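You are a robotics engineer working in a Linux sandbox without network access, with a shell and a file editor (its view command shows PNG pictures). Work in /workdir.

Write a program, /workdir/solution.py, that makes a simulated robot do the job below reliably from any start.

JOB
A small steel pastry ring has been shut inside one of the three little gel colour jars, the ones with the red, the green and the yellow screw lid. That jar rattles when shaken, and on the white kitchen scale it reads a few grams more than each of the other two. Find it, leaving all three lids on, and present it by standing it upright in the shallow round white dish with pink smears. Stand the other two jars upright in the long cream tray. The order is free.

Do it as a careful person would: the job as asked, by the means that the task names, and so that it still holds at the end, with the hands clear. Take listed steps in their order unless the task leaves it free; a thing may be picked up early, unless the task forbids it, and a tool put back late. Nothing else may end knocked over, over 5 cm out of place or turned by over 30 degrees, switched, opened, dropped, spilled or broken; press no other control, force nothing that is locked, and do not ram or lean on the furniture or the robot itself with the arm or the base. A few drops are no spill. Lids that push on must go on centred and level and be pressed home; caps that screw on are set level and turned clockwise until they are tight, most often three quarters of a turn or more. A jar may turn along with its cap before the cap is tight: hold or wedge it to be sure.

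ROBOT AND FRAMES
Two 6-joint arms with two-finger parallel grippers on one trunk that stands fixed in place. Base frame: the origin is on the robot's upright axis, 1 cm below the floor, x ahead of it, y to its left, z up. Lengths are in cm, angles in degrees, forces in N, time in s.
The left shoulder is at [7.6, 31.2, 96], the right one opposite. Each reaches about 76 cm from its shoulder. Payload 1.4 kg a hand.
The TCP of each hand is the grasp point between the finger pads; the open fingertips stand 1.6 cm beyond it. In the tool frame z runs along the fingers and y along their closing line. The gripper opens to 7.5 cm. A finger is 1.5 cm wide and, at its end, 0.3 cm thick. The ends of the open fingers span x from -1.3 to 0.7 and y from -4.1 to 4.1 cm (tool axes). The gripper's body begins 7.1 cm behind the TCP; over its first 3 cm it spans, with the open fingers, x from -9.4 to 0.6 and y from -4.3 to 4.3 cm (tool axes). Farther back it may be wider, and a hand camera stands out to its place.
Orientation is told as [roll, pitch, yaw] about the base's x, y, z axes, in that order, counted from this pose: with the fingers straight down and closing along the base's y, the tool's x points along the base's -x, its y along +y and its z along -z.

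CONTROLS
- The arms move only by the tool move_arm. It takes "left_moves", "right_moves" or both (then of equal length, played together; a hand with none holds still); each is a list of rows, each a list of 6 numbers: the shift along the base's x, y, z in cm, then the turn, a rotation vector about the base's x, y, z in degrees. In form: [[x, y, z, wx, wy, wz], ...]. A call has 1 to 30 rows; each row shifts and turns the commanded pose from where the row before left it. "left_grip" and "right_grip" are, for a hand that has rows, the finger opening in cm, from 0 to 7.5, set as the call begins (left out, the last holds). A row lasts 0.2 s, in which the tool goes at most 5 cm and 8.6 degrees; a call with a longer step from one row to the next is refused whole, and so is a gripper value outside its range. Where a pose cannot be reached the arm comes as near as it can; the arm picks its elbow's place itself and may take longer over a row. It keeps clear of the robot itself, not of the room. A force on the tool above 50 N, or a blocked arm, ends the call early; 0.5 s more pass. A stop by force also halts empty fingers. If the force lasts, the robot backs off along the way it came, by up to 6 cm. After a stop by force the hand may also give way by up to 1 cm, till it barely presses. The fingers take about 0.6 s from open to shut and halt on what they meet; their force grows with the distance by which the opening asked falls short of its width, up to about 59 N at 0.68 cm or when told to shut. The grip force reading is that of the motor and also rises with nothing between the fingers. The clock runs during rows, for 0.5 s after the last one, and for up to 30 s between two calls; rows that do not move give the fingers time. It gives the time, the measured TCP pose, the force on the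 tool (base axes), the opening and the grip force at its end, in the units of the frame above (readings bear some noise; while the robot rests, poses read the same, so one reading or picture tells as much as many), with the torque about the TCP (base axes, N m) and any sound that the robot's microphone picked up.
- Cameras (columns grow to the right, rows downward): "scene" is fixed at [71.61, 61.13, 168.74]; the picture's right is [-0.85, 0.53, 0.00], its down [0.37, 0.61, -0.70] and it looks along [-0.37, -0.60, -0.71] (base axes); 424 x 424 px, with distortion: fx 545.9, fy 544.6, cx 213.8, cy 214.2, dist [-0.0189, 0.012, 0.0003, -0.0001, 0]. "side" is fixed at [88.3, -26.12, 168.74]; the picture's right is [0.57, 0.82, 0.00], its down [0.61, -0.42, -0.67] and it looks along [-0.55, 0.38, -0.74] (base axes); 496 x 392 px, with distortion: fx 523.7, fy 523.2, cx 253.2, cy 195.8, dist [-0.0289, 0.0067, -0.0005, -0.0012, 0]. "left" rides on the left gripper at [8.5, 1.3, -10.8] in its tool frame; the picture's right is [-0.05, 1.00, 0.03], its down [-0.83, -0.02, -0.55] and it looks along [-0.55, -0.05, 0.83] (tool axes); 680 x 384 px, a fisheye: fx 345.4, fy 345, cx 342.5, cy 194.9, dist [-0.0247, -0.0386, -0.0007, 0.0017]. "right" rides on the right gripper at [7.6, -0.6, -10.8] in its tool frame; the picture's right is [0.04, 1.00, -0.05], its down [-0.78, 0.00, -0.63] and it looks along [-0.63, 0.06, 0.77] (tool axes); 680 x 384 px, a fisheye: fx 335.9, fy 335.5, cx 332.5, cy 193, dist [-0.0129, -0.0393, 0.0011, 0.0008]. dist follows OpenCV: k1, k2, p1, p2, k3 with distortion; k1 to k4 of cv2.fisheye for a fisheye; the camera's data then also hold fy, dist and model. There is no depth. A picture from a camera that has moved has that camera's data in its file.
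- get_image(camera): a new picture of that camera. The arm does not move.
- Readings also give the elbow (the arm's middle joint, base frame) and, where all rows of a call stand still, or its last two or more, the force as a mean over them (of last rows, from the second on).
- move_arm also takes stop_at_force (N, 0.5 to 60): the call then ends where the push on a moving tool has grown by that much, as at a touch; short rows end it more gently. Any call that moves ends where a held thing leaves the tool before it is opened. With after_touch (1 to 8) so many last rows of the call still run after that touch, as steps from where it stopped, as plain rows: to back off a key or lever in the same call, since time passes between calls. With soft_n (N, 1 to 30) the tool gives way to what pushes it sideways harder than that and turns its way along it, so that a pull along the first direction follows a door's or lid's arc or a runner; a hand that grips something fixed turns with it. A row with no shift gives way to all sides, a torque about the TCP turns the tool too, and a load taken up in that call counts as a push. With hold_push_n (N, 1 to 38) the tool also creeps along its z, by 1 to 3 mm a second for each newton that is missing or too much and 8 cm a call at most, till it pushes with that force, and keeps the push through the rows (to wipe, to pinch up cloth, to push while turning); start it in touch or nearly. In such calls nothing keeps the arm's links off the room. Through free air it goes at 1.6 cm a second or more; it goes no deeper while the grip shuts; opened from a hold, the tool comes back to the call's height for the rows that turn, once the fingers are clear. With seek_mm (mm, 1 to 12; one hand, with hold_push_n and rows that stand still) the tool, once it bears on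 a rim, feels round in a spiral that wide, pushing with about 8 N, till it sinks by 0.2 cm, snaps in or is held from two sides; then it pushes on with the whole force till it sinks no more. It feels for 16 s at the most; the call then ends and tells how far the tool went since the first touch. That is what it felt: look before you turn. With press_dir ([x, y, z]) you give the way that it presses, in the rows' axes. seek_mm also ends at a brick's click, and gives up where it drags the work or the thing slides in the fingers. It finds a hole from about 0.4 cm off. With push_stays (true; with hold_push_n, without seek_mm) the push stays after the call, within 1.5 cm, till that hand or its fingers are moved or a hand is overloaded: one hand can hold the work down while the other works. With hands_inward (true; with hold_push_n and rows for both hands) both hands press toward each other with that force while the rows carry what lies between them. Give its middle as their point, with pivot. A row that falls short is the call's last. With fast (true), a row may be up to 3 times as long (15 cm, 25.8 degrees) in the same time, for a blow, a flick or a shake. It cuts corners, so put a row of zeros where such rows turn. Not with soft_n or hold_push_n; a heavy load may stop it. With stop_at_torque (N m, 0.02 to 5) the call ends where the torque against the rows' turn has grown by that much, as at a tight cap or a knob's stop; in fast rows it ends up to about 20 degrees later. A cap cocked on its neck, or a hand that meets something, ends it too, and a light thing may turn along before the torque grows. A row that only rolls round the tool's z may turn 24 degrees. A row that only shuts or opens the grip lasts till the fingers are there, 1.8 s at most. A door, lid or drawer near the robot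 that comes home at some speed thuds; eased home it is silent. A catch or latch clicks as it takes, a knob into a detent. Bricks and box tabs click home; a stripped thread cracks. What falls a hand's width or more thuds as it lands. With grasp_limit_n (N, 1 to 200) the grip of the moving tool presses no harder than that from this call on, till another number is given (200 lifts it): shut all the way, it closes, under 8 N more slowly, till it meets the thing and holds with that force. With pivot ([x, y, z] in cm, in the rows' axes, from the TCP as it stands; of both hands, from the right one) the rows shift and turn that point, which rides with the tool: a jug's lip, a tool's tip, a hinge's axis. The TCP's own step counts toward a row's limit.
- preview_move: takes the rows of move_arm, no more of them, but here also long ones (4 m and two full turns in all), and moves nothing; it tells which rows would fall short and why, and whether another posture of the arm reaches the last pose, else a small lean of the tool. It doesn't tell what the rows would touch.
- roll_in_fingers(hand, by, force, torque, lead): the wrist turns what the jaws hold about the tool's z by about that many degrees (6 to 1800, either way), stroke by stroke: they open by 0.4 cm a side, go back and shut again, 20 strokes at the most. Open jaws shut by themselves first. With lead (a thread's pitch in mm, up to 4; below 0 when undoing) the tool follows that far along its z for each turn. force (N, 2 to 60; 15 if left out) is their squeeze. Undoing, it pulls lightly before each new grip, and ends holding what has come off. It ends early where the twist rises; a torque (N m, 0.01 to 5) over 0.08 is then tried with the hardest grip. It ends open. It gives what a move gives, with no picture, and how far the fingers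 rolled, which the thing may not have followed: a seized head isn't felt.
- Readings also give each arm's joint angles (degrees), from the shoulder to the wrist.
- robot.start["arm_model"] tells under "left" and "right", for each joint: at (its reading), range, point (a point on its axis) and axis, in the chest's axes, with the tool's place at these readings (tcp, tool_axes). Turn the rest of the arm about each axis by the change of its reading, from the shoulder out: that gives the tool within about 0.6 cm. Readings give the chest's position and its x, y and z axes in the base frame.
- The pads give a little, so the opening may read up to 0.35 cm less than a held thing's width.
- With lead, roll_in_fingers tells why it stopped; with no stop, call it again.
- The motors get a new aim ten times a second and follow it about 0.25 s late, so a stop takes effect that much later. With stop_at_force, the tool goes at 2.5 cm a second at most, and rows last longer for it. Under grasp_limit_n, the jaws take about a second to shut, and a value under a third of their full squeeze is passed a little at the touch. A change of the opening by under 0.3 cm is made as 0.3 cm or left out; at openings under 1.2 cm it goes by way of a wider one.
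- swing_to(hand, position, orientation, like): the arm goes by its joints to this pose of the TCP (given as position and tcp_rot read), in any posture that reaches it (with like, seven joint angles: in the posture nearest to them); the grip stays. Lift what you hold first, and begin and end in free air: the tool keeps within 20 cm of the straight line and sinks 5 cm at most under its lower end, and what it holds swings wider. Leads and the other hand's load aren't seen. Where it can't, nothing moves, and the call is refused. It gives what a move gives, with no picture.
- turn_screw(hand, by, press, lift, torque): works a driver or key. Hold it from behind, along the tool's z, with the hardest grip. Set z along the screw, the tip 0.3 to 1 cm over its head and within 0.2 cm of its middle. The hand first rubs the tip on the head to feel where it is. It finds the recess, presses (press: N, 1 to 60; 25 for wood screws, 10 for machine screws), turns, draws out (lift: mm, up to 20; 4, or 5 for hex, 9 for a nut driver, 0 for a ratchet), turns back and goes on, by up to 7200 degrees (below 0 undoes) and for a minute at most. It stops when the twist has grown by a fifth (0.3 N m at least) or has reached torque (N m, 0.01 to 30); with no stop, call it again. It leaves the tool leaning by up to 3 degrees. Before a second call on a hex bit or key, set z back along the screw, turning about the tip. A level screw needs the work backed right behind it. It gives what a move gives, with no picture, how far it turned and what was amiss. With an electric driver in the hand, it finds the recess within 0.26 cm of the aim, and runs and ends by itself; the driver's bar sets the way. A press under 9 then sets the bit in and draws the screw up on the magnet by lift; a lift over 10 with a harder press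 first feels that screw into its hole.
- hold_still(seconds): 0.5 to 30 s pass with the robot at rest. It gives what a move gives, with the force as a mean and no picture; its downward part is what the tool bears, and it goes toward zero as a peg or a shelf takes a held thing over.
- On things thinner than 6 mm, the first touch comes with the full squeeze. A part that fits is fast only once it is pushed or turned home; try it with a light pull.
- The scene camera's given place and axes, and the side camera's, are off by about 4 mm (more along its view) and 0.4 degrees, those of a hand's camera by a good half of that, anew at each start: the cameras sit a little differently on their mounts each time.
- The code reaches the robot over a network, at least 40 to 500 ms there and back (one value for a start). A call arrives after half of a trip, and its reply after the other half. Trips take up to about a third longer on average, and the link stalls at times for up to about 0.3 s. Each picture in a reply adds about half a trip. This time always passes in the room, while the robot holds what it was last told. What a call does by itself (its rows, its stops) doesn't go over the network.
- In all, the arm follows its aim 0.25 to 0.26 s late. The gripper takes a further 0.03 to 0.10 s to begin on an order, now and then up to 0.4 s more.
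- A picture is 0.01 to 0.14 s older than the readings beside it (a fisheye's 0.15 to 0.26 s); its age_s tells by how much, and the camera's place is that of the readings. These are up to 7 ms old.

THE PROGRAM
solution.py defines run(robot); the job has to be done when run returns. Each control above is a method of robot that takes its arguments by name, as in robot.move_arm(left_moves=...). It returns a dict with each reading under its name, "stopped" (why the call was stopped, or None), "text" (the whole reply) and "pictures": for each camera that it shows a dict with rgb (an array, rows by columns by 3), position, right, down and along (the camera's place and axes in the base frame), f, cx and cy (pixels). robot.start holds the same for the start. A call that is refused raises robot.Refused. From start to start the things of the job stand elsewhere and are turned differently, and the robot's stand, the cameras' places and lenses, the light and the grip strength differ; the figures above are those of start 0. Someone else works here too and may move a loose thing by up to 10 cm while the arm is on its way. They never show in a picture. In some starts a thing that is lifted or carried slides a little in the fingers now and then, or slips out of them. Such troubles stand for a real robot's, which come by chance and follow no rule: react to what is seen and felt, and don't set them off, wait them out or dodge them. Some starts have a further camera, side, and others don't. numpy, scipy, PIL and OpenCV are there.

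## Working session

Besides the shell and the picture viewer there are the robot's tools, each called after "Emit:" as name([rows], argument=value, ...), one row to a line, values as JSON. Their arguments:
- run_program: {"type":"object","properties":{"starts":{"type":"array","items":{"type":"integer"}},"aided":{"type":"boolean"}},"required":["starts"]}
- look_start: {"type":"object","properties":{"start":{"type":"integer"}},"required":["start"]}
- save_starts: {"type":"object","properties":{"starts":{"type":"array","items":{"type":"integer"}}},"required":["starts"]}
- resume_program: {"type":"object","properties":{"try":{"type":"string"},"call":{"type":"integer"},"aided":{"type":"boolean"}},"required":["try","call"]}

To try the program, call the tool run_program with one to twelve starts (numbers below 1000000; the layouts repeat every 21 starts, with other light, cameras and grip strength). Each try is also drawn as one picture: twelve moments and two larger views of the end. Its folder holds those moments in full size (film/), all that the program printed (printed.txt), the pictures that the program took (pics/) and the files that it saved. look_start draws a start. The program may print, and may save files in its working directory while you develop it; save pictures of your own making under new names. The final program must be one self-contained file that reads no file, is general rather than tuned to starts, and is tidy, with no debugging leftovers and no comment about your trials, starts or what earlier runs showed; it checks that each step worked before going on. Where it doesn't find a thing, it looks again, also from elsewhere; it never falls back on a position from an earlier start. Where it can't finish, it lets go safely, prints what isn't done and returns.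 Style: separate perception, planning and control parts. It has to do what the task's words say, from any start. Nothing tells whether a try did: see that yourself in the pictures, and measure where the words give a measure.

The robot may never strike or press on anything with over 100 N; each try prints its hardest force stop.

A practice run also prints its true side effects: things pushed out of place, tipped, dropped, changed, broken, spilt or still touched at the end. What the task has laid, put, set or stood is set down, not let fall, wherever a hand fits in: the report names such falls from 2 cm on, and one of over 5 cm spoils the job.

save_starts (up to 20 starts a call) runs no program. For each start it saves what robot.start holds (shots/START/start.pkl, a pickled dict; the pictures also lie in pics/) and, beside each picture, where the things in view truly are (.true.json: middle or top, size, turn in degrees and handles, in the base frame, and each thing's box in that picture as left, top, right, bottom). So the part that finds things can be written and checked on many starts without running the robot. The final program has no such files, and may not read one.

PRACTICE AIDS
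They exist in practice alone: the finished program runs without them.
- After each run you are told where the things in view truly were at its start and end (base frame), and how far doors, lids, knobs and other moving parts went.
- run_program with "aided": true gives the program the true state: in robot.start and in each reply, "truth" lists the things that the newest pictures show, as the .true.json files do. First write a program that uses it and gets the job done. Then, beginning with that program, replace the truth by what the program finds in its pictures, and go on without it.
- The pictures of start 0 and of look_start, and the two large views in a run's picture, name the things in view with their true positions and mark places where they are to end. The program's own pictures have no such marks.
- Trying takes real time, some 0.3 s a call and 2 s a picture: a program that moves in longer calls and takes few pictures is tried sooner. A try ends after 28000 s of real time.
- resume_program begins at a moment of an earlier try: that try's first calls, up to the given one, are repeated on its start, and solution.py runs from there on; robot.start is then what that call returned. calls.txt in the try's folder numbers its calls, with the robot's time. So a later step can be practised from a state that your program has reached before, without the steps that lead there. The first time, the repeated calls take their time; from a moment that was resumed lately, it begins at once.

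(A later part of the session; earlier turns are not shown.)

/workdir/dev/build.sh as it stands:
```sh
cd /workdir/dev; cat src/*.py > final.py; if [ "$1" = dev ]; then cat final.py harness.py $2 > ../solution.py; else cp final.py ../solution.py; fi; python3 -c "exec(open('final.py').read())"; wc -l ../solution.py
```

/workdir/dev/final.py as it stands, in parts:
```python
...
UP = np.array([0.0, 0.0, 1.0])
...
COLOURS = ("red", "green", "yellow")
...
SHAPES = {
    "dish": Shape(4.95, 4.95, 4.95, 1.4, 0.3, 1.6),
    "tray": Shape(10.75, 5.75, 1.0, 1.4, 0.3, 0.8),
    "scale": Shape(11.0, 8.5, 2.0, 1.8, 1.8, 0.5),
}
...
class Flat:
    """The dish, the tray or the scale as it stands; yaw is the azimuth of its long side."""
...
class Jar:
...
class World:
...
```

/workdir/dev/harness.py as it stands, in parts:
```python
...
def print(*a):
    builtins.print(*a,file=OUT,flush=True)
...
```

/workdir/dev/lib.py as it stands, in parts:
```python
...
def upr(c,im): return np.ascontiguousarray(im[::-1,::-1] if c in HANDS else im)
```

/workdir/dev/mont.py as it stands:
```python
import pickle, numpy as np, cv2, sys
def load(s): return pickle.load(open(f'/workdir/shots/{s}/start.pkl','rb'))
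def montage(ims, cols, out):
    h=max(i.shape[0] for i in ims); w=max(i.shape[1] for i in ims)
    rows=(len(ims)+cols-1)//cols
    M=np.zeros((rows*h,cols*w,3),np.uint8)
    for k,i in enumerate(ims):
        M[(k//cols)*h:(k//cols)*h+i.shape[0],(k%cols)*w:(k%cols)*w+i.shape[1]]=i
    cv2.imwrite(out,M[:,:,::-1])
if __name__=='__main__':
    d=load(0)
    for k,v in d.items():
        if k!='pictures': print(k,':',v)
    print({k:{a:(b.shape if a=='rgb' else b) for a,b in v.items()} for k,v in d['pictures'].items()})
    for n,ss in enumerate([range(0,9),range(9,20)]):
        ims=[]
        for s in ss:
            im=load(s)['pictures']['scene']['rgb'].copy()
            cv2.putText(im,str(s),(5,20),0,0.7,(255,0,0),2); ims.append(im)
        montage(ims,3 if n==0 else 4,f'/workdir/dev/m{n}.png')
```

```bash
cd /workdir/dev; sh build.sh; cat src/b1_view.py src/b2_jar.py src/b3_flat.py
```

```text
1331 ../solution.py
# ======================================================================================================
# Perception
# ======================================================================================================

# ---- Pictures ----

HUES = {"red": (-4.0, 17.0, 0.33), "green": (130.0, 32.0, 0.22), "yellow": (52.0, 18.0, 0.38)}  # hue, spread, saturation


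@dataclass(frozen=True)
class View:
    """A picture with its camera's pose, whose axes are the picture's right and down and the way it looks."""
    camera: str
    picture: dict
    pose: Pose
    pivot: np.ndarray  # the point about which the pose's error mostly turns it
    colours: dict = None  # for each jar's colour: 1 where it shows, -1 where it doesn't, 0 where it may be hidden
    whiteness: np.ndarray = None
    open_to_counter: np.ndarray = None  # 0 on the own hand, the jars and the lens's black border, else 1

    def project(self, points):
        p = self.picture
        x, y, z = np.moveaxis((points - self.pose.position) @ self.pose.axes, -1, 0)
        if p.get("model") == "fisheye":
            off_axis = np.maximum(np.hypot(x, y), 1e-9)
            angle = np.minimum(np.arctan2(off_axis, z), 1.45)
            gain = angle * np.polyval([*p["dist"][::-1], 1.0], angle ** 2) / off_axis
            u, v = gain * x, gain * y
        else:
            k1, k2, p1, p2, k3 = p.get("dist", np.zeros(5))
            depth = np.maximum(z, 0.6 * np.hypot(x, y) + 1e-9)
            x, y = x / depth, y / depth
            r2 = x * x + y * y
            gain = 1 + r2 * (k1 + r2 * (k2 + r2 * k3)) + 2 * (p1 * y + p2 * x)
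            u, v = gain * x + p2 * r2, gain * y + p1 * r2
        return np.stack([p["cx"] + p["f"] * u, p["cy"] + p.get("fy", p["f"]) * v], axis=-1)

    def ray(self, pixel):
        p = self.picture
        matrix = np.array([[p["f"], 0, p["cx"]], [0, p.get("fy", p["f"]), p["cy"]], [0, 0, 1]], float)
        lens = cv2.fisheye if p.get("model") == "fisheye" else cv2
        flat = lens.undistortPoints(np.array([[pixel]], float), matrix, np.array(p.get("dist", np.zeros(5)), float))
        return self.pose.axes @ unit(np.append(flat, 1.0))

    def sample(self, image, points):
        """The image's values where a grid of points shows in it, 0 beyond its border."""
        return cv2.remap(image, self.project(points).astype(np.float32), None, cv2.INTER_LINEAR)

    def corrected(self, turn, shift=0.0):
        """The same picture from a pose that is turned about the pivot, then shifted."""
        matrix = turn_matrix(turn)
        pose = Pose(self.pivot + matrix @ (self.pose.position - self.pivot) + shift, matrix @ self.pose.axes)
        return replace(self, pose=pose, pivot=self.pivot + shift)


@dataclass(frozen=True)
class Sighting:
    """A thing as one picture shows it, in the camera's axes; its distance comes from its apparent size."""
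    camera: str
    point: np.ndarray  # a jar's middle, or the centre of a flat thing's rim
    direction: np.ndarray  # a jar's axis, or a flat thing's long side
    covariance: np.ndarray
    quality: float  # 1 for a perfect match

    def place(self, view):
        return view.pose.position + view.pose.axes @ self.point


def make_sighting(view, point, direction, covariance, quality):
    axes = view.pose.axes
    return Sighting(view.camera, (point - view.pose.position) @ axes, direction @ axes, axes.T @ covariance @ axes, quality)


def sight_line_covariance(line, across, along):
    lengthwise = np.outer(unit(line), unit(line))
    return across ** 2 * (np.eye(3) - lengthwise) + along ** 2 * lengthwise


def hand_solids(opening):
    """Corners, in tool axes, of the convex parts of a hand that its own camera sees."""
    solids = [[(x, y, z) for x in (-9.6, -4.0, 1.0) for y in np.linspace(-5.5, 5.5, 7) for z in (-6.6, -10.0, -14.0)]]
    for side in (-1, 1):
        solids.append([(x, side * (opening / 2 + y), z)
                       for z, back, thickness in ((1.8, -1.0, 0.4), (-5.2, -7.0, 2.6), (-7.0, -9.6, 2.0))
                       for x in (back, 0.9) for y in (-0.1, thickness)])
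    return [np.array(solid) for solid in solids]


def clear_pixels(view, tool, opening):
    """1 where a hand's camera sees the room, 0 on the hand itself and on the lens's black border."""
    black = (cv2.blur(view.picture["rgb"].max(axis=2), (3, 3)) < 10).astype(np.uint8)
    clear = 1 - cv2.dilate(cv2.erode(black, np.ones((5, 5))), np.ones((13, 13))).astype(np.float32)
    for solid in hand_solids(opening):
        corners = view.project(tool.position + solid @ tool.axes.T)
        cv2.fillConvexPoly(clear, cv2.convexHull(corners.round().astype(np.int32)), 0)
    return clear


def colour_shares(rgb):
    """For each of the jars' colours, the share of every pixel that has it, whatever the camera's colour cast."""
    brightest = rgb.max(axis=2)
    plain = rgb[(brightest < 250) & (rgb.min(axis=2) > 0.55 * brightest + 10)]
    cast = np.median(plain / plain.mean(axis=1, keepdims=True), axis=0) if len(plain) else 1.0
    hue, saturation, value = cv2.split(cv2.cvtColor(rgb / (255 * cast), cv2.COLOR_RGB2HSV))
    shares = {}
    for colour, (middle, spread, least) in HUES.items():
        off_hue = np.abs((hue - middle + 180) % 360 - 180)
        strength = saturation * value * np.cos(np.radians(np.minimum(2 * off_hue, 89)))
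        core = ((off_hue < spread) & (saturation > least) & (strength > 0.05)).astype(np.float32)
        peak = cv2.dilate(cv2.blur(strength, (3, 3)) * core, np.ones((5, 5)))
        share = np.divide(strength, 0.85 * peak, out=np.zeros_like(peak), where=peak > 0)
        shares[colour] = np.maximum(np.minimum(share, 1), cv2.erode(core, np.ones((3, 3))))
    return shares


def make_view(camera, picture, tool=None, opening=None):
    """Prepares a picture; for a hand's camera, tool and opening tell where the fingers are."""
    pose = Pose(np.array(picture["position"], float), np.column_stack([picture[key] for key in ("right", "down", "along")]))
    view = View(camera, picture, pose, (tool or pose).position)
    rgb = picture["rgb"].astype(np.float32)
    clear = clear_pixels(view, tool, opening) if tool else np.ones(rgb.shape[:2], np.float32)
    shares = colour_shares(rgb)
    any_colour = sum(shares.values())
    colours = {}
    for colour, share in shares.items():
        vote = np.clip(4 * share - 2, -1, 1)
        colours[colour] = np.where(vote > 0, vote, vote * clear * np.clip(1 - 0.8 * (any_colour - share), 0, 1))
    red, green, blue = cv2.split(np.log(cv2.GaussianBlur(rgb, (0, 0), 0.8) + 10))
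    coloured = cv2.morphologyEx((any_colour > 0.5).astype(np.float32), cv2.MORPH_OPEN, np.ones((7, 7)))
    return replace(view, colours=colours, whiteness=3 * blue - red - green,
                   open_to_counter=cv2.erode(clear * (1 - coloured), np.ones((3, 3))))


# ---- Jars ----

JAR_PROFILE = ((0.0, 1.68), (0.15, 1.78), (1.55, 1.78), (2.85, 1.17), (3.0, 1.46), (3.1, 1.18), (3.36, 1.18),
               (3.38, 1.5), (4.38, 1.5), (4.47, 1.42))  # level, radius
LABEL_PART = 1  # the stretch of the profile that a white label covers in part
CROP_PIXELS = 50  # from the middle of a crop to its border


def facing_axes(view, point):
    """Right, down and ahead for a crop that faces the camera from point."""
    ahead = unit(point - view.pose.position)
    right = unit(np.cross(view.pose.axes[:, 1], ahead))
    return np.array([right, np.cross(ahead, right), ahead])


def silhouette(view, jar, pitch):
    """Masks of the jar's coloured part and of its label's band, in a crop with pitch cm to a pixel."""
    axes, to_camera = facing_axes(view, jar.middle), view.pose.position - jar.middle
    across = np.linalg.svd(jar.axis[None])[2][1:]
    circle = heading(np.arange(0.0, 360.0, 15.0))[:, :2] @ across
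    rings = (np.array([jar.at_level(level) + radius * circle for level, radius in JAR_PROFILE]) - view.pose.position) @ axes.T
    half, fine = int(3.2 / pitch), 3
    pixels = (rings[..., :2] / rings[..., 2:] * np.linalg.norm(to_camera) / pitch + half + 0.5) * fine - 0.5
    masks = np.zeros(((2 * half + 1) * fine,) * 2 + (2,), np.float32)
    eye_level = to_camera @ jar.axis + JAR_HEIGHT / 2
    for part in sorted(range(len(JAR_PROFILE) - 1), key=lambda k: -abs(JAR_PROFILE[k][0] + JAR_PROFILE[k + 1][0] - 2 * eye_level)):
        hull = cv2.convexHull(pixels[part:part + 2].reshape(-1, 2).round().astype(np.int32))
        cv2.fillConvexPoly(masks, hull, (0, 1) if part == LABEL_PART else (1, 0))
    return cv2.split(cv2.resize(masks, None, fx=1 / fine, fy=1 / fine, interpolation=cv2.INTER_AREA))


def crop_points(view, middle, pitch):
    right, down, _ = facing_axes(view, middle)
    steps = np.arange(-CROP_PIXELS, CROP_PIXELS + 1)[:, None] * pitch
    return middle + steps[None] * right + steps[:, None] * down


def match_jar(view, evidence, jar, pitch, stretches):
    """The jar, shifted across the view and at that multiple of its distance where it covers the most evidence."""
    coloured, label = silhouette(view, jar, pitch)
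    half, fits = len(label) // 2, []
    for stretch in stretches:
        points = crop_points(view, view.pose.position + stretch * (jar.middle - view.pose.position), pitch)
        crop = view.sample(evidence, points)
        gain = cv2.matchTemplate(crop, coloured, cv2.TM_CCORR) + cv2.matchTemplate(np.maximum(crop, -0.1), label, cv2.TM_CCORR)
        _, best, _, (column, row) = cv2.minMaxLoc(gain)
        fits.append((best / stretch ** 2, points[row + half, column + half]))
    return Jar(max(fits, key=lambda fit: fit[0])[1], jar.axis)


def match_quality(view, evidence, jar):
    """How much of the jar's silhouette has its colour, less how much of that colour lies around it."""
    pitch = 0.09
    coloured, label = (np.pad(mask, CROP_PIXELS - len(mask) // 2) for mask in silhouette(view, jar, pitch))
    crop = view.sample(evidence, crop_points(view, jar.middle, pitch))
    away = pitch * cv2.distanceTransform((coloured + label < 0.5).astype(np.uint8), cv2.DIST_L2, 3)
    filled = (coloured * (crop + 1) / 2).sum()
    return (filled - np.maximum(crop, 0)[(away > 0.15) & (away < 1.3)].sum()) / coloured.sum()


def fit_jar(view, colour, guess):
    """A sighting of the jar of this colour that fits the picture best around a rough guess."""
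    evidence = view.colours[colour]
    jar = match_jar(view, evidence, guess, 0.13, np.geomspace(0.6, 1.9, 9))
    if match_quality(view, evidence, jar) > 0.35:
        jar = match_jar(view, evidence, jar, 0.08, np.geomspace(0.88, 1.14, 7))
        jar = match_jar(view, evidence, jar, 0.07, np.geomspace(0.97, 1.03, 7))
    line = jar.middle - view.pose.position
    distance = np.linalg.norm(line)
    pixel, quality = distance / view.picture["f"], match_quality(view, evidence, jar)
    doubt = 1 + 12 * max(0.92 - quality, 0)
    covariance = sight_line_covariance(line, doubt * (0.05 + pixel), doubt * distance * (0.01 + 0.35 * pixel))
    return make_sighting(view, jar.middle, jar.axis, covariance, quality)


def in_work_area(point):
    return 20.0 < point[0] < 85.0 and abs(point[1]) < 60.0 and 70.0 < point[2] < 112.0


def sight_jars(view, colour):
    """Sightings of whatever looks like an upright jar of this colour before the robot."""
    patches = cv2.morphologyEx((view.colours[colour] > 0).astype(np.uint8), cv2.MORPH_OPEN, np.ones((5, 5)))
    _, _, stats, centres = cv2.connectedComponentsWithStats(cv2.morphologyEx(patches, cv2.MORPH_CLOSE, np.ones((5, 5))))
    sightings = []
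    for centre, area in zip(centres[1:], stats[1:, cv2.CC_STAT_AREA]):
        line = view.ray(centre) * view.picture["f"] * np.sqrt(11.0 / area)
        if area > 50 and any(in_work_area(view.pose.position + stretch * line) for stretch in (0.65, 0.8, 1.0, 1.3)):
            sightings.append(fit_jar(view, colour, Jar(view.pose.position + line, UP)))
    return [s for s in sightings if s.quality > 0.62 and in_work_area(s.place(view))]


# ---- Dish, tray and scale ----

MAP_PITCH = 0.4  # cm to a pixel of a view from above


def outline(shape, count):
    """Evenly spread points of a shape's outline and their outward normals, in its own axes."""
    normals = heading(np.concatenate([np.linspace(a + 0.01, a + 89.99, 20) for a in (0, 90, 180, 270)] + [[0.01]]))
    points = np.sign(normals) * [shape.half_length - shape.corner, shape.half_width - shape.corner, 0] + shape.corner * normals
    run = np.append(0, np.cumsum(np.linalg.norm(np.diff(points, axis=0), axis=1)))
    stations = np.linspace(0, run[-1], count, endpoint=False)
    return [np.column_stack([np.interp(stations, run, column) for column in table.T]) for table in (points, normals)]


def search_flat(view, shape, around, reach, yaws):
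    """Rough poses of a flat thing's rim, level with around and within reach of it, by the edges seen from above."""
    border = int(np.hypot(shape.half_length, shape.half_width) * 1.1 / MAP_PITCH) + 2
    xs, ys = (np.arange(-int(r / MAP_PITCH) - border, int(r / MAP_PITCH) + border + 1) * MAP_PITCH for r in reach)
    grid = around + np.stack(np.broadcast_arrays(xs[:, None], ys[None], 0.0), axis=-1)
    white = view.sample(view.whiteness, grid)
    seen = cv2.erode(view.sample(view.open_to_counter, grid), np.ones((3, 3)))
    slope = np.stack([ndimage.gaussian_filter(white, 1.0, order) for order in ((1, 0), (0, 1))], axis=-1)
    slope /= np.hypot(np.linalg.norm(slope, axis=-1, keepdims=True), 0.035)
    votes = []
    for outward in heading(np.arange(0.0, 360.0, 15.0))[:, :2].astype(np.float32):
        edge = np.maximum(-slope @ outward, 0) ** 3 * seen
        votes.append(0.7 * cv2.dilate(edge, np.ones((3, 3))) + 0.3 * edge - 0.5 * seen)
    points, normals = outline(shape, 48)
    rows, columns = len(xs) - 2 * border, len(ys) - 2 * border
    best, best_yaw = np.full((rows, columns), -np.inf), np.zeros((rows, columns))
    for yaw in yaws:
        kinds = np.round((azimuth_of(normals) + yaw) / 15.0).astype(int) % len(votes)
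        for size in (0.93, 1.0, 1.07):
            offsets = np.round(size * points @ turn_matrix(yaw * UP).T / MAP_PITCH).astype(int) + border
            score = sum(votes[kind][i:i + rows, j:j + columns] for (i, j, _), kind in zip(offsets, kinds))
            best_yaw[score > best] = yaw
            best = np.maximum(best, score)
    peaks = np.argwhere((best == ndimage.maximum_filter(best, 21)) & (best > 0.06 * len(points)))
    peaks = sorted(peaks, key=lambda peak: -best[tuple(peak)])[:2]
    return [Pose(grid[i + border, j + border], turn_matrix(best_yaw[i, j] * UP)) for i, j in peaks]


def find_edges(view, rim, points, normals, width):
    """Across each outline point: the pixel where the whiteness falls most, the direction, how clearly, and if it's in view."""
    pixels = view.project(rim.position + points @ rim.axes.T)
    along = unit(view.project(rim.position + (points + 0.1 * np.cross(UP, normals)) @ rim.axes.T) - pixels)
    outward = along[:, ::-1] * [-1, 1]
    steps = np.linspace(-1.0, 1.0, 41)
    reach = 3.0 + width * view.picture["f"] / np.linalg.norm(rim.position + points @ rim.axes.T - view.pose.position, axis=1)
    lines = (pixels[:, None] + (reach[:, None] * steps)[..., None] * outward[:, None]).astype(np.float32)
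    white = np.exp(cv2.remap(view.whiteness, lines, None, cv2.INTER_LINEAR, borderMode=cv2.BORDER_REPLICATE))
    fall = -ndimage.gaussian_filter1d(white / white.max(axis=1, keepdims=True), 2.5, order=1, mode="nearest")
    peak = (fall * (1 - 0.6 * steps ** 2)).argmax(axis=1)
    rows = np.arange(len(points))
    seen = cv2.remap(view.open_to_counter, lines, None, cv2.INTER_LINEAR)[:, :14].mean(axis=1) > 0.5
    seen &= cv2.remap(np.ones_like(view.whiteness), lines, None, cv2.INTER_LINEAR)[:, 26] > 0.9
    inside = np.where(steps < steps[peak, None], white, 1e-9).max(axis=1)
    as_white = np.clip(3 + np.log(inside / np.percentile(inside[seen], 70)) / 0.2, 0, 1) if seen.any() else 0.0
    return lines[rows, peak], outward, np.clip(fall[rows, peak] / 0.008 - 0.6, 0, 1) * as_white * seen, seen


def fit_flat(view, shape, guess, height_doubt=1.5, tilt_doubt=2.0):
    """A sighting of the rim that fits the picture's edges best near a rough pose."""
    points, normals = outline(shape, 90)

    def posed(change):
        return Pose(guess.position + change[:3], turn_matrix(change[3:]) @ guess.axes)

    def misses(change):
        rim = posed(change)
        return ((view.project(rim.position + points @ rim.axes.T) - edges) * outward).sum(axis=1)

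    change, doubts = np.zeros(6), np.array([4.0, 4.0, height_doubt, tilt_doubt, tilt_doubt, 15.0])
    pixel = np.linalg.norm(guess.position - view.pose.position) / view.picture["f"]
    for width in (1.2, 0.7, 0.4, 0.3):
        edges, outward, clarity, seen = find_edges(view, posed(change), points, normals, width)
        slack = 0.5 + 0.25 * width / pixel
        fit = optimize.least_squares(lambda c: np.append(0.6 * clarity * np.arctan(misses(c) / slack), c / doubts), change,
                                     max_nfev=12)
        change = fit.x
    rim, matched = posed(change), clarity * (np.abs(misses(change)) < 1.6 * slack)
    quality = matched.sum() / (seen.sum() + 0.3 * (~seen).sum()) - 0.03 * ((change / doubts)[2:5] ** 2).sum()
    covariance = np.linalg.inv(fit.jac.T @ fit.jac)[:3, :3]
    line = rim.position - view.pose.position
    covariance += sight_line_covariance(line, 0.1 + pixel, np.linalg.norm(line) * (0.02 + 0.5 * pixel / shape.half_width))
    return make_sighting(view, rim.position, rim.axes[:, 0], covariance, quality)


def sight_flats(view, name, counter):
    """Sightings of whatever looks like this flat thing on the counter before the robot."""
    shape = SHAPES[name]
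    yaws = [0.0] if name == "dish" else np.arange(0.0, 180.0, 6.0)
    guesses = search_flat(view, shape, np.array([53.0, 0.0, counter + shape.rim]), (25.0, 52.0), yaws)
    return [s for s in (fit_flat(view, shape, guess) for guess in guesses) if s.quality > 0.4]
```

```bash
cd /workdir/dev; cat src/b4_survey.py src/b5_close.py src/b6_display.py; cat lib.py; cat build.sh; ls
```

```text
# ---- All pictures together ----

def pose_doubts(camera):
    """How far off a camera's given pose may be: its turn about three axes and its shift along them."""
    return np.repeat([2.5, 0.6] if camera in HANDS else [0.35, 0.4], 3)


def agreeing_groups(views, sightings):
    """For each sighting, the best one from each camera that agrees with it; the group with the most support first."""
    places, covariances = [], []
    for sighting in sightings:
        view, (turn, shift) = views[sighting.camera], pose_doubts(sighting.camera)[[0, 3]]
        places.append(sighting.place(view))
        lever = places[-1] - view.pivot
        covariances.append(view.pose.axes @ sighting.covariance @ view.pose.axes.T
                           + sight_line_covariance(lever, shift + np.radians(turn) * np.linalg.norm(lever), shift))
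    groups = []
    for seed, place, covariance in zip(sightings, places, covariances):
        near = [s for s, p, c in zip(sightings, places, covariances)
                if (p - place) @ np.linalg.solve(c + covariance, p - place) < 11.0]
        group = {s.camera: s for s in [*sorted(near, key=lambda s: s.quality), seed]}
        groups.append(sorted(group.values(), key=lambda s: -s.quality))
    return sorted(groups, key=support, reverse=True)


def support(group):
    return sum(sighting.quality ** 4 for sighting in group)


def adjust(views, groups, levels, known):
    """Fits the things' places, the counter's height and the cameras' errors to all sightings at once.

    levels gives each thing's height over the counter and its doubt. Things that have stayed where the
    known world has them keep the result in line with it.
    """
    cameras, names = list(views), list(groups)
    doubts = np.array([pose_doubts(camera) for camera in cameras])
    anchors = [(k, known.place(name)) for k, name in enumerate(names) if known.has(name)]
    terms = [(k, s, np.linalg.inv(np.linalg.cholesky(s.covariance))) for k, name in enumerate(names) for s in groups[name]]
    level, level_doubt = np.array([levels[name] for name in names]).T

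    def unpack(x):
        return x[:doubts.size].reshape(-1, 6), x[doubts.size:-1].reshape(-1, 3), x[-1]

    def softened(misses, limit):
        return misses / (1 + (misses / limit) ** 2) ** 0.35

    def residuals(x):
        errors, places, counter = unpack(x)
        poses = {camera: views[camera].corrected(e[:3], e[3:]).pose for camera, e in zip(cameras, errors)}
        seen = [softened(weight @ ((places[k] - poses[s.camera].position) @ poses[s.camera].axes - s.point), 2.0)
                for k, s, weight in terms]
        kept = [np.tanh(places[k, :2] - place) for k, place in anchors]
        return np.concatenate([(errors / doubts).ravel(), *seen, *kept, (places[:, 2] - counter - level) / level_doubt,
                               [(counter - known.counter) / 0.4 if known.counter else 0.0]])

    first = np.array([np.median([s.place(views[s.camera]) for s in groups[name]], axis=0) for name in names])
    guess = np.concatenate([np.zeros(doubts.size), first.ravel(), [np.median(first[:, 2] - level)]])
    errors, places, counter = unpack(optimize.least_squares(residuals, guess, ftol=1e-4, max_nfev=25).x)
    return {camera: views[camera].corrected(e[:3], e[3:]) for camera, e in zip(cameras, errors)}, dict(zip(names, places)), counter


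def choose_flats(views, counter):
    """The best supported sightings of dish, tray and scale that don't claim the same patch of the counter."""
    options = [(name, group) for name in SHAPES
               for group in agreeing_groups(views, [s for view in views.values() for s in sight_flats(view, name, counter)])]
    flats, groups = {}, {}
    for name, group in sorted(options, key=lambda option: -support(option[1])):
        view = views[group[0].camera]
        yaw = (azimuth_of(view.pose.axes @ group[0].direction) + 90.0) % 180.0 - 90.0
        flat = Flat(SHAPES[name], group[0].place(view)[:2], yaw)
        apart = all(min(flat.outside_by(other.centre), other.outside_by(flat.centre)) > 1.0 for other in flats.values())
        if name not in flats and apart and support(group) > 0.5:
            flats[name], groups[name] = flat, group
    return flats, groups


def bare_points(views, places, counter):
    """Points of the counter amid the job's things around which at least one view shows nothing but counter."""
    hull = cv2.convexHull(np.array(places, np.float32)[:, :2].copy())
    (x0, y0), (x1, y1) = hull.min(axis=(0, 1)), hull.max(axis=(0, 1))
    points = np.array([(x, y) for x in np.arange(x0, x1 + 2.0, 2.0) for y in np.arange(y0, y1 + 2.0, 2.0)
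                       if cv2.pointPolygonTest(hull, (float(x), float(y)), True) > -1.5])
    disc = np.concatenate([radius * heading(np.arange(0.0, 360.0, 6.0)) for radius in (0.8, 1.6, 2.4)])
    patches = np.column_stack([points, np.full(len(points), counter)])[:, None] + disc
    plain = [(view.sample(view.open_to_counter, patches).min(axis=1) > 0.5)
             & (np.ptp(view.sample(view.whiteness, patches), axis=1) < 0.45) for view in views.values()]
    return points[np.any(plain, axis=0)]


def survey(views, known, colours):
    """The world as these views show it, and the views with their poses corrected. What isn't found is left out."""
    groups = {}
    for colour in colours:
        options = agreeing_groups(views, [s for view in views.values() for s in sight_jars(view, colour)])
        if options and support(options[0]) > 0.5:
            groups[colour] = options[0]
    if not groups:
        return World(known.counter), views

    def jar_levels(world, doubt):
        spots = {colour: groups[colour][0].place(aligned[groups[colour][0].camera]) for colour in colours if colour in groups}
        return {colour: (world.step_at(spot) + JAR_HEIGHT / 2, doubt) for colour, spot in spots.items()}

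    aligned = views
    aligned, _, counter = adjust(views, groups, jar_levels(known, 0.7), known)
    flats, flat_groups = choose_flats(aligned, counter)
    levels = {**jar_levels(World(flats=flats), 0.25), **{name: (SHAPES[name].rim, 0.15) for name in flats}}
    aligned, places, counter = adjust(views, {**groups, **flat_groups}, levels, known)
    jars = {colour: Jar(places[colour], UP) for colour in groups}
    flats = {name: replace(flat, centre=places[name][:2]) for name, flat in flats.items()}
    return World(counter, jars, flats, bare_points(aligned, list(places.values()), counter)), aligned


# ---- Close looks with a working hand ----

def blend(view, sighting, expected, doubt):
    """The likeliest place of a thing, given a sighting and a place where it is expected with this doubt."""
    covariance = view.pose.axes @ sighting.covariance @ view.pose.axes.T + doubt ** 2 * np.eye(3)
    return expected + doubt ** 2 * np.linalg.solve(covariance, sighting.place(view) - expected)


def spot_jar(view, colour, expected, doubt):
    """The jar as a hand's camera sees it near where it is expected, or None."""
    sighting = fit_jar(view, colour, expected)
    if sighting.quality < 0.7 or np.linalg.norm(sighting.place(view) - expected.middle) > 2.0 + 2 * doubt:
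        return None
    return Jar(blend(view, sighting, expected.middle, doubt), expected.axis)


def spot_flat(view, flat, counter):
    """The pose of a flat thing's rim as a hand's camera sees it near where it is expected, or None."""
    centre, yaws = np.append(flat.centre, counter + flat.shape.rim), flat.yaw + np.array([-4.0, 0.0, 4.0])
    guesses = [guess for lift in (-1.2, 0.0, 1.2) for guess in search_flat(view, flat.shape, centre + lift * UP, (3.0, 3.0), yaws)]
    sighting = max((fit_flat(view, flat.shape, guess) for guess in guesses), key=lambda s: s.quality, default=None)
    if sighting is None or sighting.quality < 0.55:
        return None
    return Pose(blend(view, sighting, centre, 1.0), turn_matrix(azimuth_of(view.pose.axes @ sighting.direction) * UP))


# ---- The scale's display ----

DISPLAY_FROM_CENTRE = 8.6  # along the scale, toward its user
DISPLAY_PIXELS = 16.0  # to a cm
FONT = """
.......... .......... .......... .......... .......... .......... .......... .-------.. .......... .....-.... ..........
...+#++-.. ...+++-... ..-+#++-.. ..-++++-.. .....+#+.. .-++++++-. ...-+++-.. -#######+. ..-+#++-.. ..-+##+-.. ..+##+-++-
..+#####.. .-####+... .-######-. .-######-. ....+###.. .+##++++-. ..+#####-. .-+++####. .+##++##-. .+##++##-. .+##++###-
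.-#+..+#+. .+++##-... .+#+.-+#+. .+#-..+#+. ...-####.. .+#-...... .-#+-.++-. .....-##+. .##-..+#+. .##-..+#+. -##-..-##-
.+#-..-#+. ....##-... .-+...+#+. ..-...-#+. ...+#+##.. .##-...... .+#-...... .....-#+.. .##-..+#+. -##...-##. -##....##-
.##-..-##. ....##-... ......+#+. .....-+#-. ..-#--##.. .##+-+-... .##-.--... .....##-.. .+#+..+#-. -##-..-##- -##....##-
.##-..-##. ....##-... .....+##-. ...-+##+.. .-#+..##.. .#######-. -######+.. ....+#+... ..+####-.. .+#+.-+##- -##....##-
.##-..-##- ....+#-... ....+##-.. ...-+##+.. .++...##.. .++---##+. -###--##+. ...-##-... .-##++#+.. .-###+###- -##-..-##-
.##-..-##. ....##-... ...+##-... .....-+#+. +#+..-##-. ......-##- -##-..-##. ...+#+.... -##-..+#+. ...---+##. .+##--###-
.+#-..-##. ....##-... ..+#+-.... --....-##- #########- ......-##- -##-..-##- ...##-.... +#+...-##. ......-#+. ..+##++##-
.+#+..+#+. ....##-... .+##-..... +##-..-##- -----+##+- --+...+##. .+#-..-##. ..-##-.... +##...-##. .-+-..+#-. .......##-
.-##++##-. .-++###++. -###++++-. .+##++##+. .....-##.. .##+-+##+. .-##++##+. ..-##-.... -##+--##+. .-##++#+.. .-+-..-##.
..-####-.. .+######+. -#######+. ..+####+.. ......#+.. .-+####+.. ..+####+.. ..-#+..... .-#####+.. ..-+++-... .-##++##-.
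....--.... .......... .-..---... ....--.... .......... ...---.... ....---... .......... ...----... .......... ..-++++-..
"""  # the digits and the unit, at half the resolution of the display's crop


def glyphs():
    cells = np.array([[[".-+#".index(mark) for mark in cell] for cell in row.split()] for row in FONT.strip().split("\n")])
    return [cv2.resize(cell.astype(np.float32), None, fx=2, fy=2) for cell in cells.swapaxes(0, 1)]


def display_ink(view, centre, yaw):
    """A crop of the display as seen from straight above: 1 on the strokes, also where glare pales them, and 0 between."""
    ahead, left = -np.arange(-36, 37) / DISPLAY_PIXELS, -np.arange(-88, 57) / DISPLAY_PIXELS
    points = centre + np.stack(np.broadcast_arrays(ahead[:, None], left[None], 0.0), axis=-1) @ turn_matrix(yaw * UP).T
    grey = cv2.GaussianBlur(view.sample(view.picture["rgb"].mean(axis=2, dtype=np.float32), points), (0, 0), 0.6) + 1
    ink = 1 - grey / cv2.morphologyEx(grey, cv2.MORPH_CLOSE, np.ones((15, 15)))
    darkest = cv2.GaussianBlur(cv2.dilate(ink, np.ones((9, 9))), (0, 0), 2.0)
    return ink / np.maximum(darkest, max(0.55 * np.percentile(ink, 98), 0.05))


def read_display(view, centre, yaw):
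    """The grams that the display at centre shows, its text's top toward yaw; None unless every digit is clear."""
    ink = np.pad(display_ink(view, centre, yaw), ((10, 0), (80, 0)))
    *digits, unit_glyph = glyphs()
    height, width = unit_glyph.shape
    _, likeness, _, (column, row) = cv2.minMaxLoc(cv2.matchTemplate(ink[10:, 164:], unit_glyph, cv2.TM_CCOEFF_NORMED))
    if likeness < 0.75:
        return None
    column, row, text = column + 164 - 30, row + 10 - 6, ""
    while len(text) < 3:
        if ink[row:row + height, column:column + width - 2].mean() < 0.22:
            break
        cell = ink[row - 3:row + height + 3, column - 3:column + width + 3]
        matches = [cv2.matchTemplate(cell, digit, cv2.TM_CCOEFF_NORMED).max() for digit in digits]
        second, best = np.sort(matches)[-2:]
        if best < 0.8 or best - second < 0.05:
            return None
        column, text = column - width, str(np.argmax(matches)) + text
    return int(text) if text else None


import glob,pickle,json,time,sys
for f in sorted(glob.glob('/workdir/dev/src/[a-d]*.py')): exec(compile(open(f).read(),f,'exec'))
from mont import montage,load
RUNS=['011_start%d'%k for k in (0,1,3,4,5,6,7,8,9,10,11,12)]+['010_start2','010_start15']
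def frames(run):
    """(tag,cam,picture,lastreply,truth list,truthworld)"""
    T={}
    for tag,r in pickle.load(open(f'/workdir/runs/{run}/log.pkl','rb')):
        if 't' in r: last=r
        js=[]
        for t in r.get('truth',[]):
            if 'centre' in t and t['name'] in('mixing dish','pot tray','kitchen scale'): T[t['name'].split()[1]]=t
            if t['name']=='gel color jar' and t['centre'] not in [j['centre'] for j in js]: js.append(t)
        if len(js)==3: T['jars']=dict(zip(('red','yellow','green'),js))
        w=None
        if 'dish' in T:
            w=World(T['dish']['foot_top_z'][0])
            for n in SHAPES:
                if n in T: w.flats[n]=Flat(SHAPES[n],np.array(T[n]['centre'][:2]),T[n]['yaw']+(90 if n=='scale' else 0))
            for c,t in T.get('jars',{}).items(): w.jars[c]=Jar(np.array(t['centre'])+0.15*UP,UP)
        for p in r['pictures'].values():
            if p['rgb'].ndim<3: p['rgb']=cv2.imdecode(p['rgb'],1)
        for c,p in r['pictures'].items(): yield tag,c,p,last,r.get('truth'),w
def mk(c,p,last):
    return make_view(c,p,*((reported_pose(last,c),last[c+'_opening']) if c in HANDS else ()))
def upr(c,im): return np.ascontiguousarray(im[::-1,::-1] if c in HANDS else im)
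cd /workdir/dev; cat src/*.py > final.py; if [ "$1" = dev ]; then cat final.py harness.py $2 > ../solution.py; else cp final.py ../solution.py; fi; python3 -c "exec(open('final.py').read())"; wc -l ../solution.py
build.sh
ctl.py
e2.py
e3.py
e4.py
e5.py
e6.py
final.py
final_v1.py
glyph.pkl
harness.py
kin.py
lib.py
lookopt.py
m0.png
m1.png
mont.py
o1
o2
out.txt
show.py
src
stub_job.py
summ.sh
tab.py
td.pkl
td.py
td2.py
td3.py
td4.py
tf.pkl
tf.py
tf2.py
tg.py
tj.pkl
tj.py
tj2.py
tj3.py
ts.py
```

```bash
cd /workdir/runs; head -40 014_start23/out.txt; echo ....; grep -v aim 014_start25/out.txt | head -50; cat /workdir/dev/mont.py; ls 014_start23; ls | head -80
```

```text
cams ['scene', 'right', 'left']
6.3 #8 survey dz -0.2 common [-0.4  0.2] rel [0.  0.1 0.  0.2 0.3 0. ] tilts [] bare 82
  plan green scale right scale [ 50.6 -32.5] cost 0.5 pitch 28
   #13 aim 1.63 [-0.8  1.2  0.7]
  plan green scale right scale [ 50.6 -32.5] cost 0.5 pitch 28
   #15 aim 0.32 [-1.1  1.1  0.8]
   #18 aim 0.39 [-1.2  0.8  0.7]
   hang [ 0.2 -0.2 -4. ] 2.77 foot 3.8 tilt 0
   #34 watch unseen [] moved ['scale'] dz -0.2 common [-0.4  0.2] rel [ 0.  23.1  0.   0.2  0.2  8.4] tilts [] bare 82
   hang [-0.  -0.3 -3.9] 2.77 foot 4.2 tilt 1
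   #39 watch unseen [] moved ['scale'] dz -0.2 common [-0.4  0.2] rel [ 0.  24.4  0.   0.2  0.2  1.6] tilts [] bare 82
   hang [-0.1 -0.3 -3.9] 2.77 foot 4.4 tilt 0
   #44 watch unseen [] moved ['scale'] dz -0.2 common [-0.4  0.2] rel [ 0.  22.   0.   0.2  0.2 10. ] tilts [] bare 82
   hang [-0.  -0.2 -3.8] 2.77 foot 4.2 tilt 0
   #49 watch unseen [] moved ['scale'] dz -0.2 common [-0.4  0.2] rel [ 0.  24.   0.   0.2  0.2  1.1] tilts [] bare 82
   hang [ 0.  -0.3 -4.1] 2.77 foot 4.2 tilt 0
   touch True -0.5 green scale [-9.   3.8] foot 1.8 tilt 1 2.77
64.3 #64 survey dz -0.2 common [-0.4  0.3] rel [0.  0.2 0.  0.2 0.2 0. ] tilts [] bare 86
   #66 aimflat True [-0.4 -0.   0.6]
   #68 aimflat True [-0.4  0.5  0.4]
   #70 aimflat True [-0.4  1.   0.1]
   #72 aimflat True [-0.3 -0.   0. ]
   #74 aimflat True [0.1 1.1 0.1]
   #76 aimflat True [ 0.  -0.1  0.2]
   #78 aimflat True [-0.4  1.3 -0.5]
   #81 aimflat True [0.3 0.5 0.3]
   #83 aimflat True [0.  0.9 0.3]
   #85 aimflat True [0.1 1.3 0.1]
   #87 aimflat True [ 1.1  1.7 -0.9]
   #89 aimflat True [0.3 0.6 0.3]
   #91 aimflat True [ 0.5  1.6 -0.6]
Setback: the scale's display can't be read.
100.5 #95 survey dz -0.2 common [-0.4  0.3] rel [0.  0.2 0.1 0.2 0.2 0. ] tilts [] bare 88
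   #97 aimflat True [0.3 0.2 0.2]
   #99 aimflat True [-0.1  0.5  0.4]
   #101 aimflat True [-0.3  1.   0.1]
   #103 aimflat True [-0.2  0.   0.1]
   #105 aimflat True [0.1 1.1 0.2]
   #107 aimflat True [ 0.1 -0.1  0.3]
   #109 aimflat True [-0.3  1.4 -0.4]
....
cams ['scene', 'right', 'left']
7.2 #8 survey dz 0.5 common [ 0.1 -0. ] rel [0.  0.4 0.3 0.  0.2 0. ] tilts [] bare 96
  plan green scale right scale [ 52.2 -34.5] cost 0.5 pitch 28
  plan green scale right scale [ 52.2 -34.5] cost 0.7 pitch 30
   hang [-0.1  0.  -3.7] 2.92 foot 3.9 tilt 2
   #25 watch unseen ['scale'] moved [] 
   hang [-0.1  0.1 -3.7] 2.92 foot 3.8 tilt 2
   touch True 0.2 green scale [-0.   0.5] foot 1.7 tilt 2 2.92
56.7 #47 survey dz 0.5 common [ 0.2 -0.1] rel [0.  0.2 0.1 0.1 0.3 0. ] tilts [] bare 107
The green jar weighs 52 g.
66.1 #55 survey dz 0.6 common [ 0.2 -0.1] rel [0.1 0.2 0.1 0.1 0.3 0.1] tilts [] bare 103
  plan green tray right tray [44.2  2.1] cost 0.0 pitch 18
  plan green tray right tray [44.2  2.1] cost 0.1 pitch 20
   hang [-0.1  0.1 -3.7] 2.89 foot 3.6 tilt 0
   #80 watch unseen ['scale'] moved [] 
   hang [-0.1  0.  -3.8] 2.89 foot 3.7 tilt 1
   touch True 0.2 green tray [-4.4  0.1] foot 0.3 tilt 1 2.89
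116.0 #94 survey dz 0.6 common [ 0.2 -0. ] rel [0.1 0.  0.1 0.  0.1 0. ] tilts [] bare 91
  plan yellow scale right scale [ 52.2 -34.5] cost 2.0 pitch 40
  plan yellow scale right scale [ 52.2 -34.5] cost 2.0 pitch 40
   hang [ 0.1  0.1 -4.1] 2.89 foot 3.8 tilt 3
   #109 watch unseen ['scale'] moved [] 
   hang [-0.6  0.1 -3.4] 2.89 foot 4.0 tilt 3
   touch True 0.7 yellow scale [0.8 0.5] foot 1.7 tilt 3 2.89
164.4 #132 survey dz 0.7 common [ 0.2 -0.1] rel [0.1 0.  0.3 0.  0.1 0. ] tilts [] bare 100
The yellow jar weighs 46 g.
173.7 #140 survey dz 0.7 common [ 0.2 -0. ] rel [0.1 0.  0.3 0.  0.4 0. ] tilts [] bare 101
  plan green dish right dish [ 44.4 -11.5] cost 0.2 pitch 20
   #143 watch unseen ['scale'] moved ['yellow'] dz 0.7 common [ 0.2 -0. ] rel [0.1 0.  8.8 0.  0.4 0. ] tilts [] bare 101
Setback: moved meanwhile: yellow.
184.8 #147 survey dz 0.7 common [ 0.2 -0.1] rel [0.1 0.  0.3 0.  0.2 0.1] tilts [] bare 100
  plan green dish right dish [ 44.4 -11.5] cost 0.2 pitch 20
   #150 watch unseen ['scale'] moved ['yellow'] dz 0.7 common [ 0.2 -0.1] rel [0.1 0.  8.6 0.  0.2 0.1] tilts [] bare 100
Setback: moved meanwhile: yellow.
196.2 #154 survey dz 0.7 common [ 0.2 -0. ] rel [0.1 0.  0.3 0.  0.3 0. ] tilts [] bare 98
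  plan green dish right dish [ 44.4 -11.5] cost 0.2 pitch 20
   #157 watch unseen ['scale'] moved ['yellow'] dz 0.7 common [ 0.2 -0. ] rel [0.1 0.  8.7 0.  0.3 0. ] tilts [] bare 98
Setback: moved meanwhile: yellow.
207.8 #161 survey dz 0.7 common [ 0.2 -0. ] rel [0.1 0.  0.3 0.  0.1 0.1] tilts [] bare 98
  plan green dish right dish [ 44.4 -11.5] cost 0.2 pitch 20
   #164 watch unseen ['scale'] moved ['yellow'] dz 0.7 common [ 0.2 -0. ] rel [0.1 0.  9.2 0.  0.1 0.1] tilts [] bare 98
Setback: moved meanwhile: yellow.
219.3 #168 survey dz 0.8 common [ 0.2 -0. ] rel [0.1 0.  0.3 0.  0.3 0. ] tilts [] bare 101
  plan green dish right dish [ 44.4 -11.5] cost 0.2 pitch 20
   #171 watch unseen ['scale'] moved ['yellow'] dz 0.8 common [ 0.2 -0. ] rel [0.1 0.  9.  0.  0.3 0. ] tilts [] bare 101
Setback: moved meanwhile: yellow.
230.7 #175 survey dz 0.7 common [0.2 0. ] rel [0.1 0.  0.3 0.  0.2 0.1] tilts [] bare 100
  plan green dish right dish [ 44.4 -11.5] cost 0.2 pitch 20
   #178 watch unseen ['scale'] moved ['yellow'] dz 0.7 common [0.2 0. ] rel [0.1 0.  9.3 0.  0.2 0.1] tilts [] bare 100
Setback: moved meanwhile: yellow.
import pickle, numpy as np, cv2, sys
def load(s): return pickle.load(open(f'/workdir/shots/{s}/start.pkl','rb'))
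def montage(ims, cols, out):
    h=max(i.shape[0] for i in ims); w=max(i.shape[1] for i in ims)
    rows=(len(ims)+cols-1)//cols
    M=np.zeros((rows*h,cols*w,3),np.uint8)
    for k,i in enumerate(ims):
        M[(k//cols)*h:(k//cols)*h+i.shape[0],(k%cols)*w:(k%cols)*w+i.shape[1]]=i
    cv2.imwrite(out,M[:,:,::-1])
if __name__=='__main__':
    d=load(0)
    for k,v in d.items():
        if k!='pictures': print(k,':',v)
    print({k:{a:(b.shape if a=='rgb' else b) for a,b in v.items()} for k,v in d['pictures'].items()})
    for n,ss in enumerate([range(0,9),range(9,20)]):
        ims=[]
        for s in ss:
            im=load(s)['pictures']['scene']['rgb'].copy()
            cv2.putText(im,str(s),(5,20),0,0.7,(255,0,0),2); ims.append(im)
        montage(ims,3 if n==0 else 4,f'/workdir/dev/m{n}.png')
calls.txt
film
film.png
log.pkl
out.txt
pics
printed.txt
solution.py
003_start0
004_start0
004_start1
005_start0
006_start9
007_start9
008_start9
009_start9
010_start15
010_start2
011_start0
011_start1
011_start10
011_start11
011_start12
011_start3
011_start4
011_start5
011_start6
011_start7
011_start8
011_start9
012_start3
012_start6
013_start100
013_start101
014_start21
014_start22
014_start23
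014_start25
014_start26
014_start28
014_start29
014_start30
014_start31
014_start32
014_start33
014_start34
```

```bash
cd /workdir/dev; cat >> lib.py <<'E'
_L={}
def getlog(run):
    if run not in _L:
        _L.clear();L=pickle.load(open(f'/workdir/runs/{run}/log.pkl','rb'));out=[];T={}
        for tag,r in L:
            if 't' in r: last=r
            js=[]
            for t in r.get('truth',[]):
                if 'centre' in t and t['name'] in('mixing dish','pot tray','kitchen scale'): T[t['name'].split()[1]]=t
                if t['name']=='gel color jar' and t['centre'] not in [j['centre'] for j in js]: js.append(t)
            if len(js)==3: T.update(zip(('red','yellow','green'),js))
            for p in r['pictures'].values():
                if p['rgb'].ndim<3: p['rgb']=cv2.imdecode(p['rgb'],1)
            out.append((tag,r,last,dict(T)))
        _L[run]=out
    return _L[run]
def pics(run,a,b):
    return [(k,c,p,e[2],e[3]) for k,e in enumerate(getlog(run)) if a<=k<b for c,p in e[1]['pictures'].items()]
def trueworld(T):
    w=World(T['dish']['foot_top_z'][0])
    for n in SHAPES: w.flats[n]=Flat(SHAPES[n],np.array(T[n]['centre'][:2]),T[n]['yaw']+(90 if n=='scale' else 0))
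    for c in COLOURS: w.jars[c]=Jar(np.array(T[c]['centre'])+0.15*UP,UP)
    return w
E
cat > see.py <<'E'
exec(open('/workdir/dev/lib.py').read())
ims=[]
for a in sys.argv[2:]:
    run,i,j=a.split(':')
    for k,c,p,last,T in pics(run,int(i),int(j)):
        im=upr(c,p['rgb']).copy();cv2.putText(im,f'{run} {k} {c}',(5,20),0,0.6,(255,0,255),2);ims.append(im)
montage(ims,int(sys.argv[1]),'/workdir/dev/m0.png')
E
python3 see.py 2 014_start23:32:34 014_start25:141:143; python3 -c "
exec(open('lib.py').read())
L=getlog('014_start34')
print(L[-1][3]['yellow'],L[-1][3]['green'])"
```

```text
{'name': 'gel color jar', 'centre': [56.8, -12.4, 90.8], 'size': [3.6, 3.6, 4.2], 'yaw': -111.0, 'tilt': 94, 'foot_top_z': [88.6, 93.0]} {'name': 'gel color jar', 'centre': [38.0, 8.3, 91.6], 'size': [3.6, 3.6, 4.2], 'yaw': -60.0, 'tilt': 0, 'foot_top_z': [89.5, 93.7]}
```

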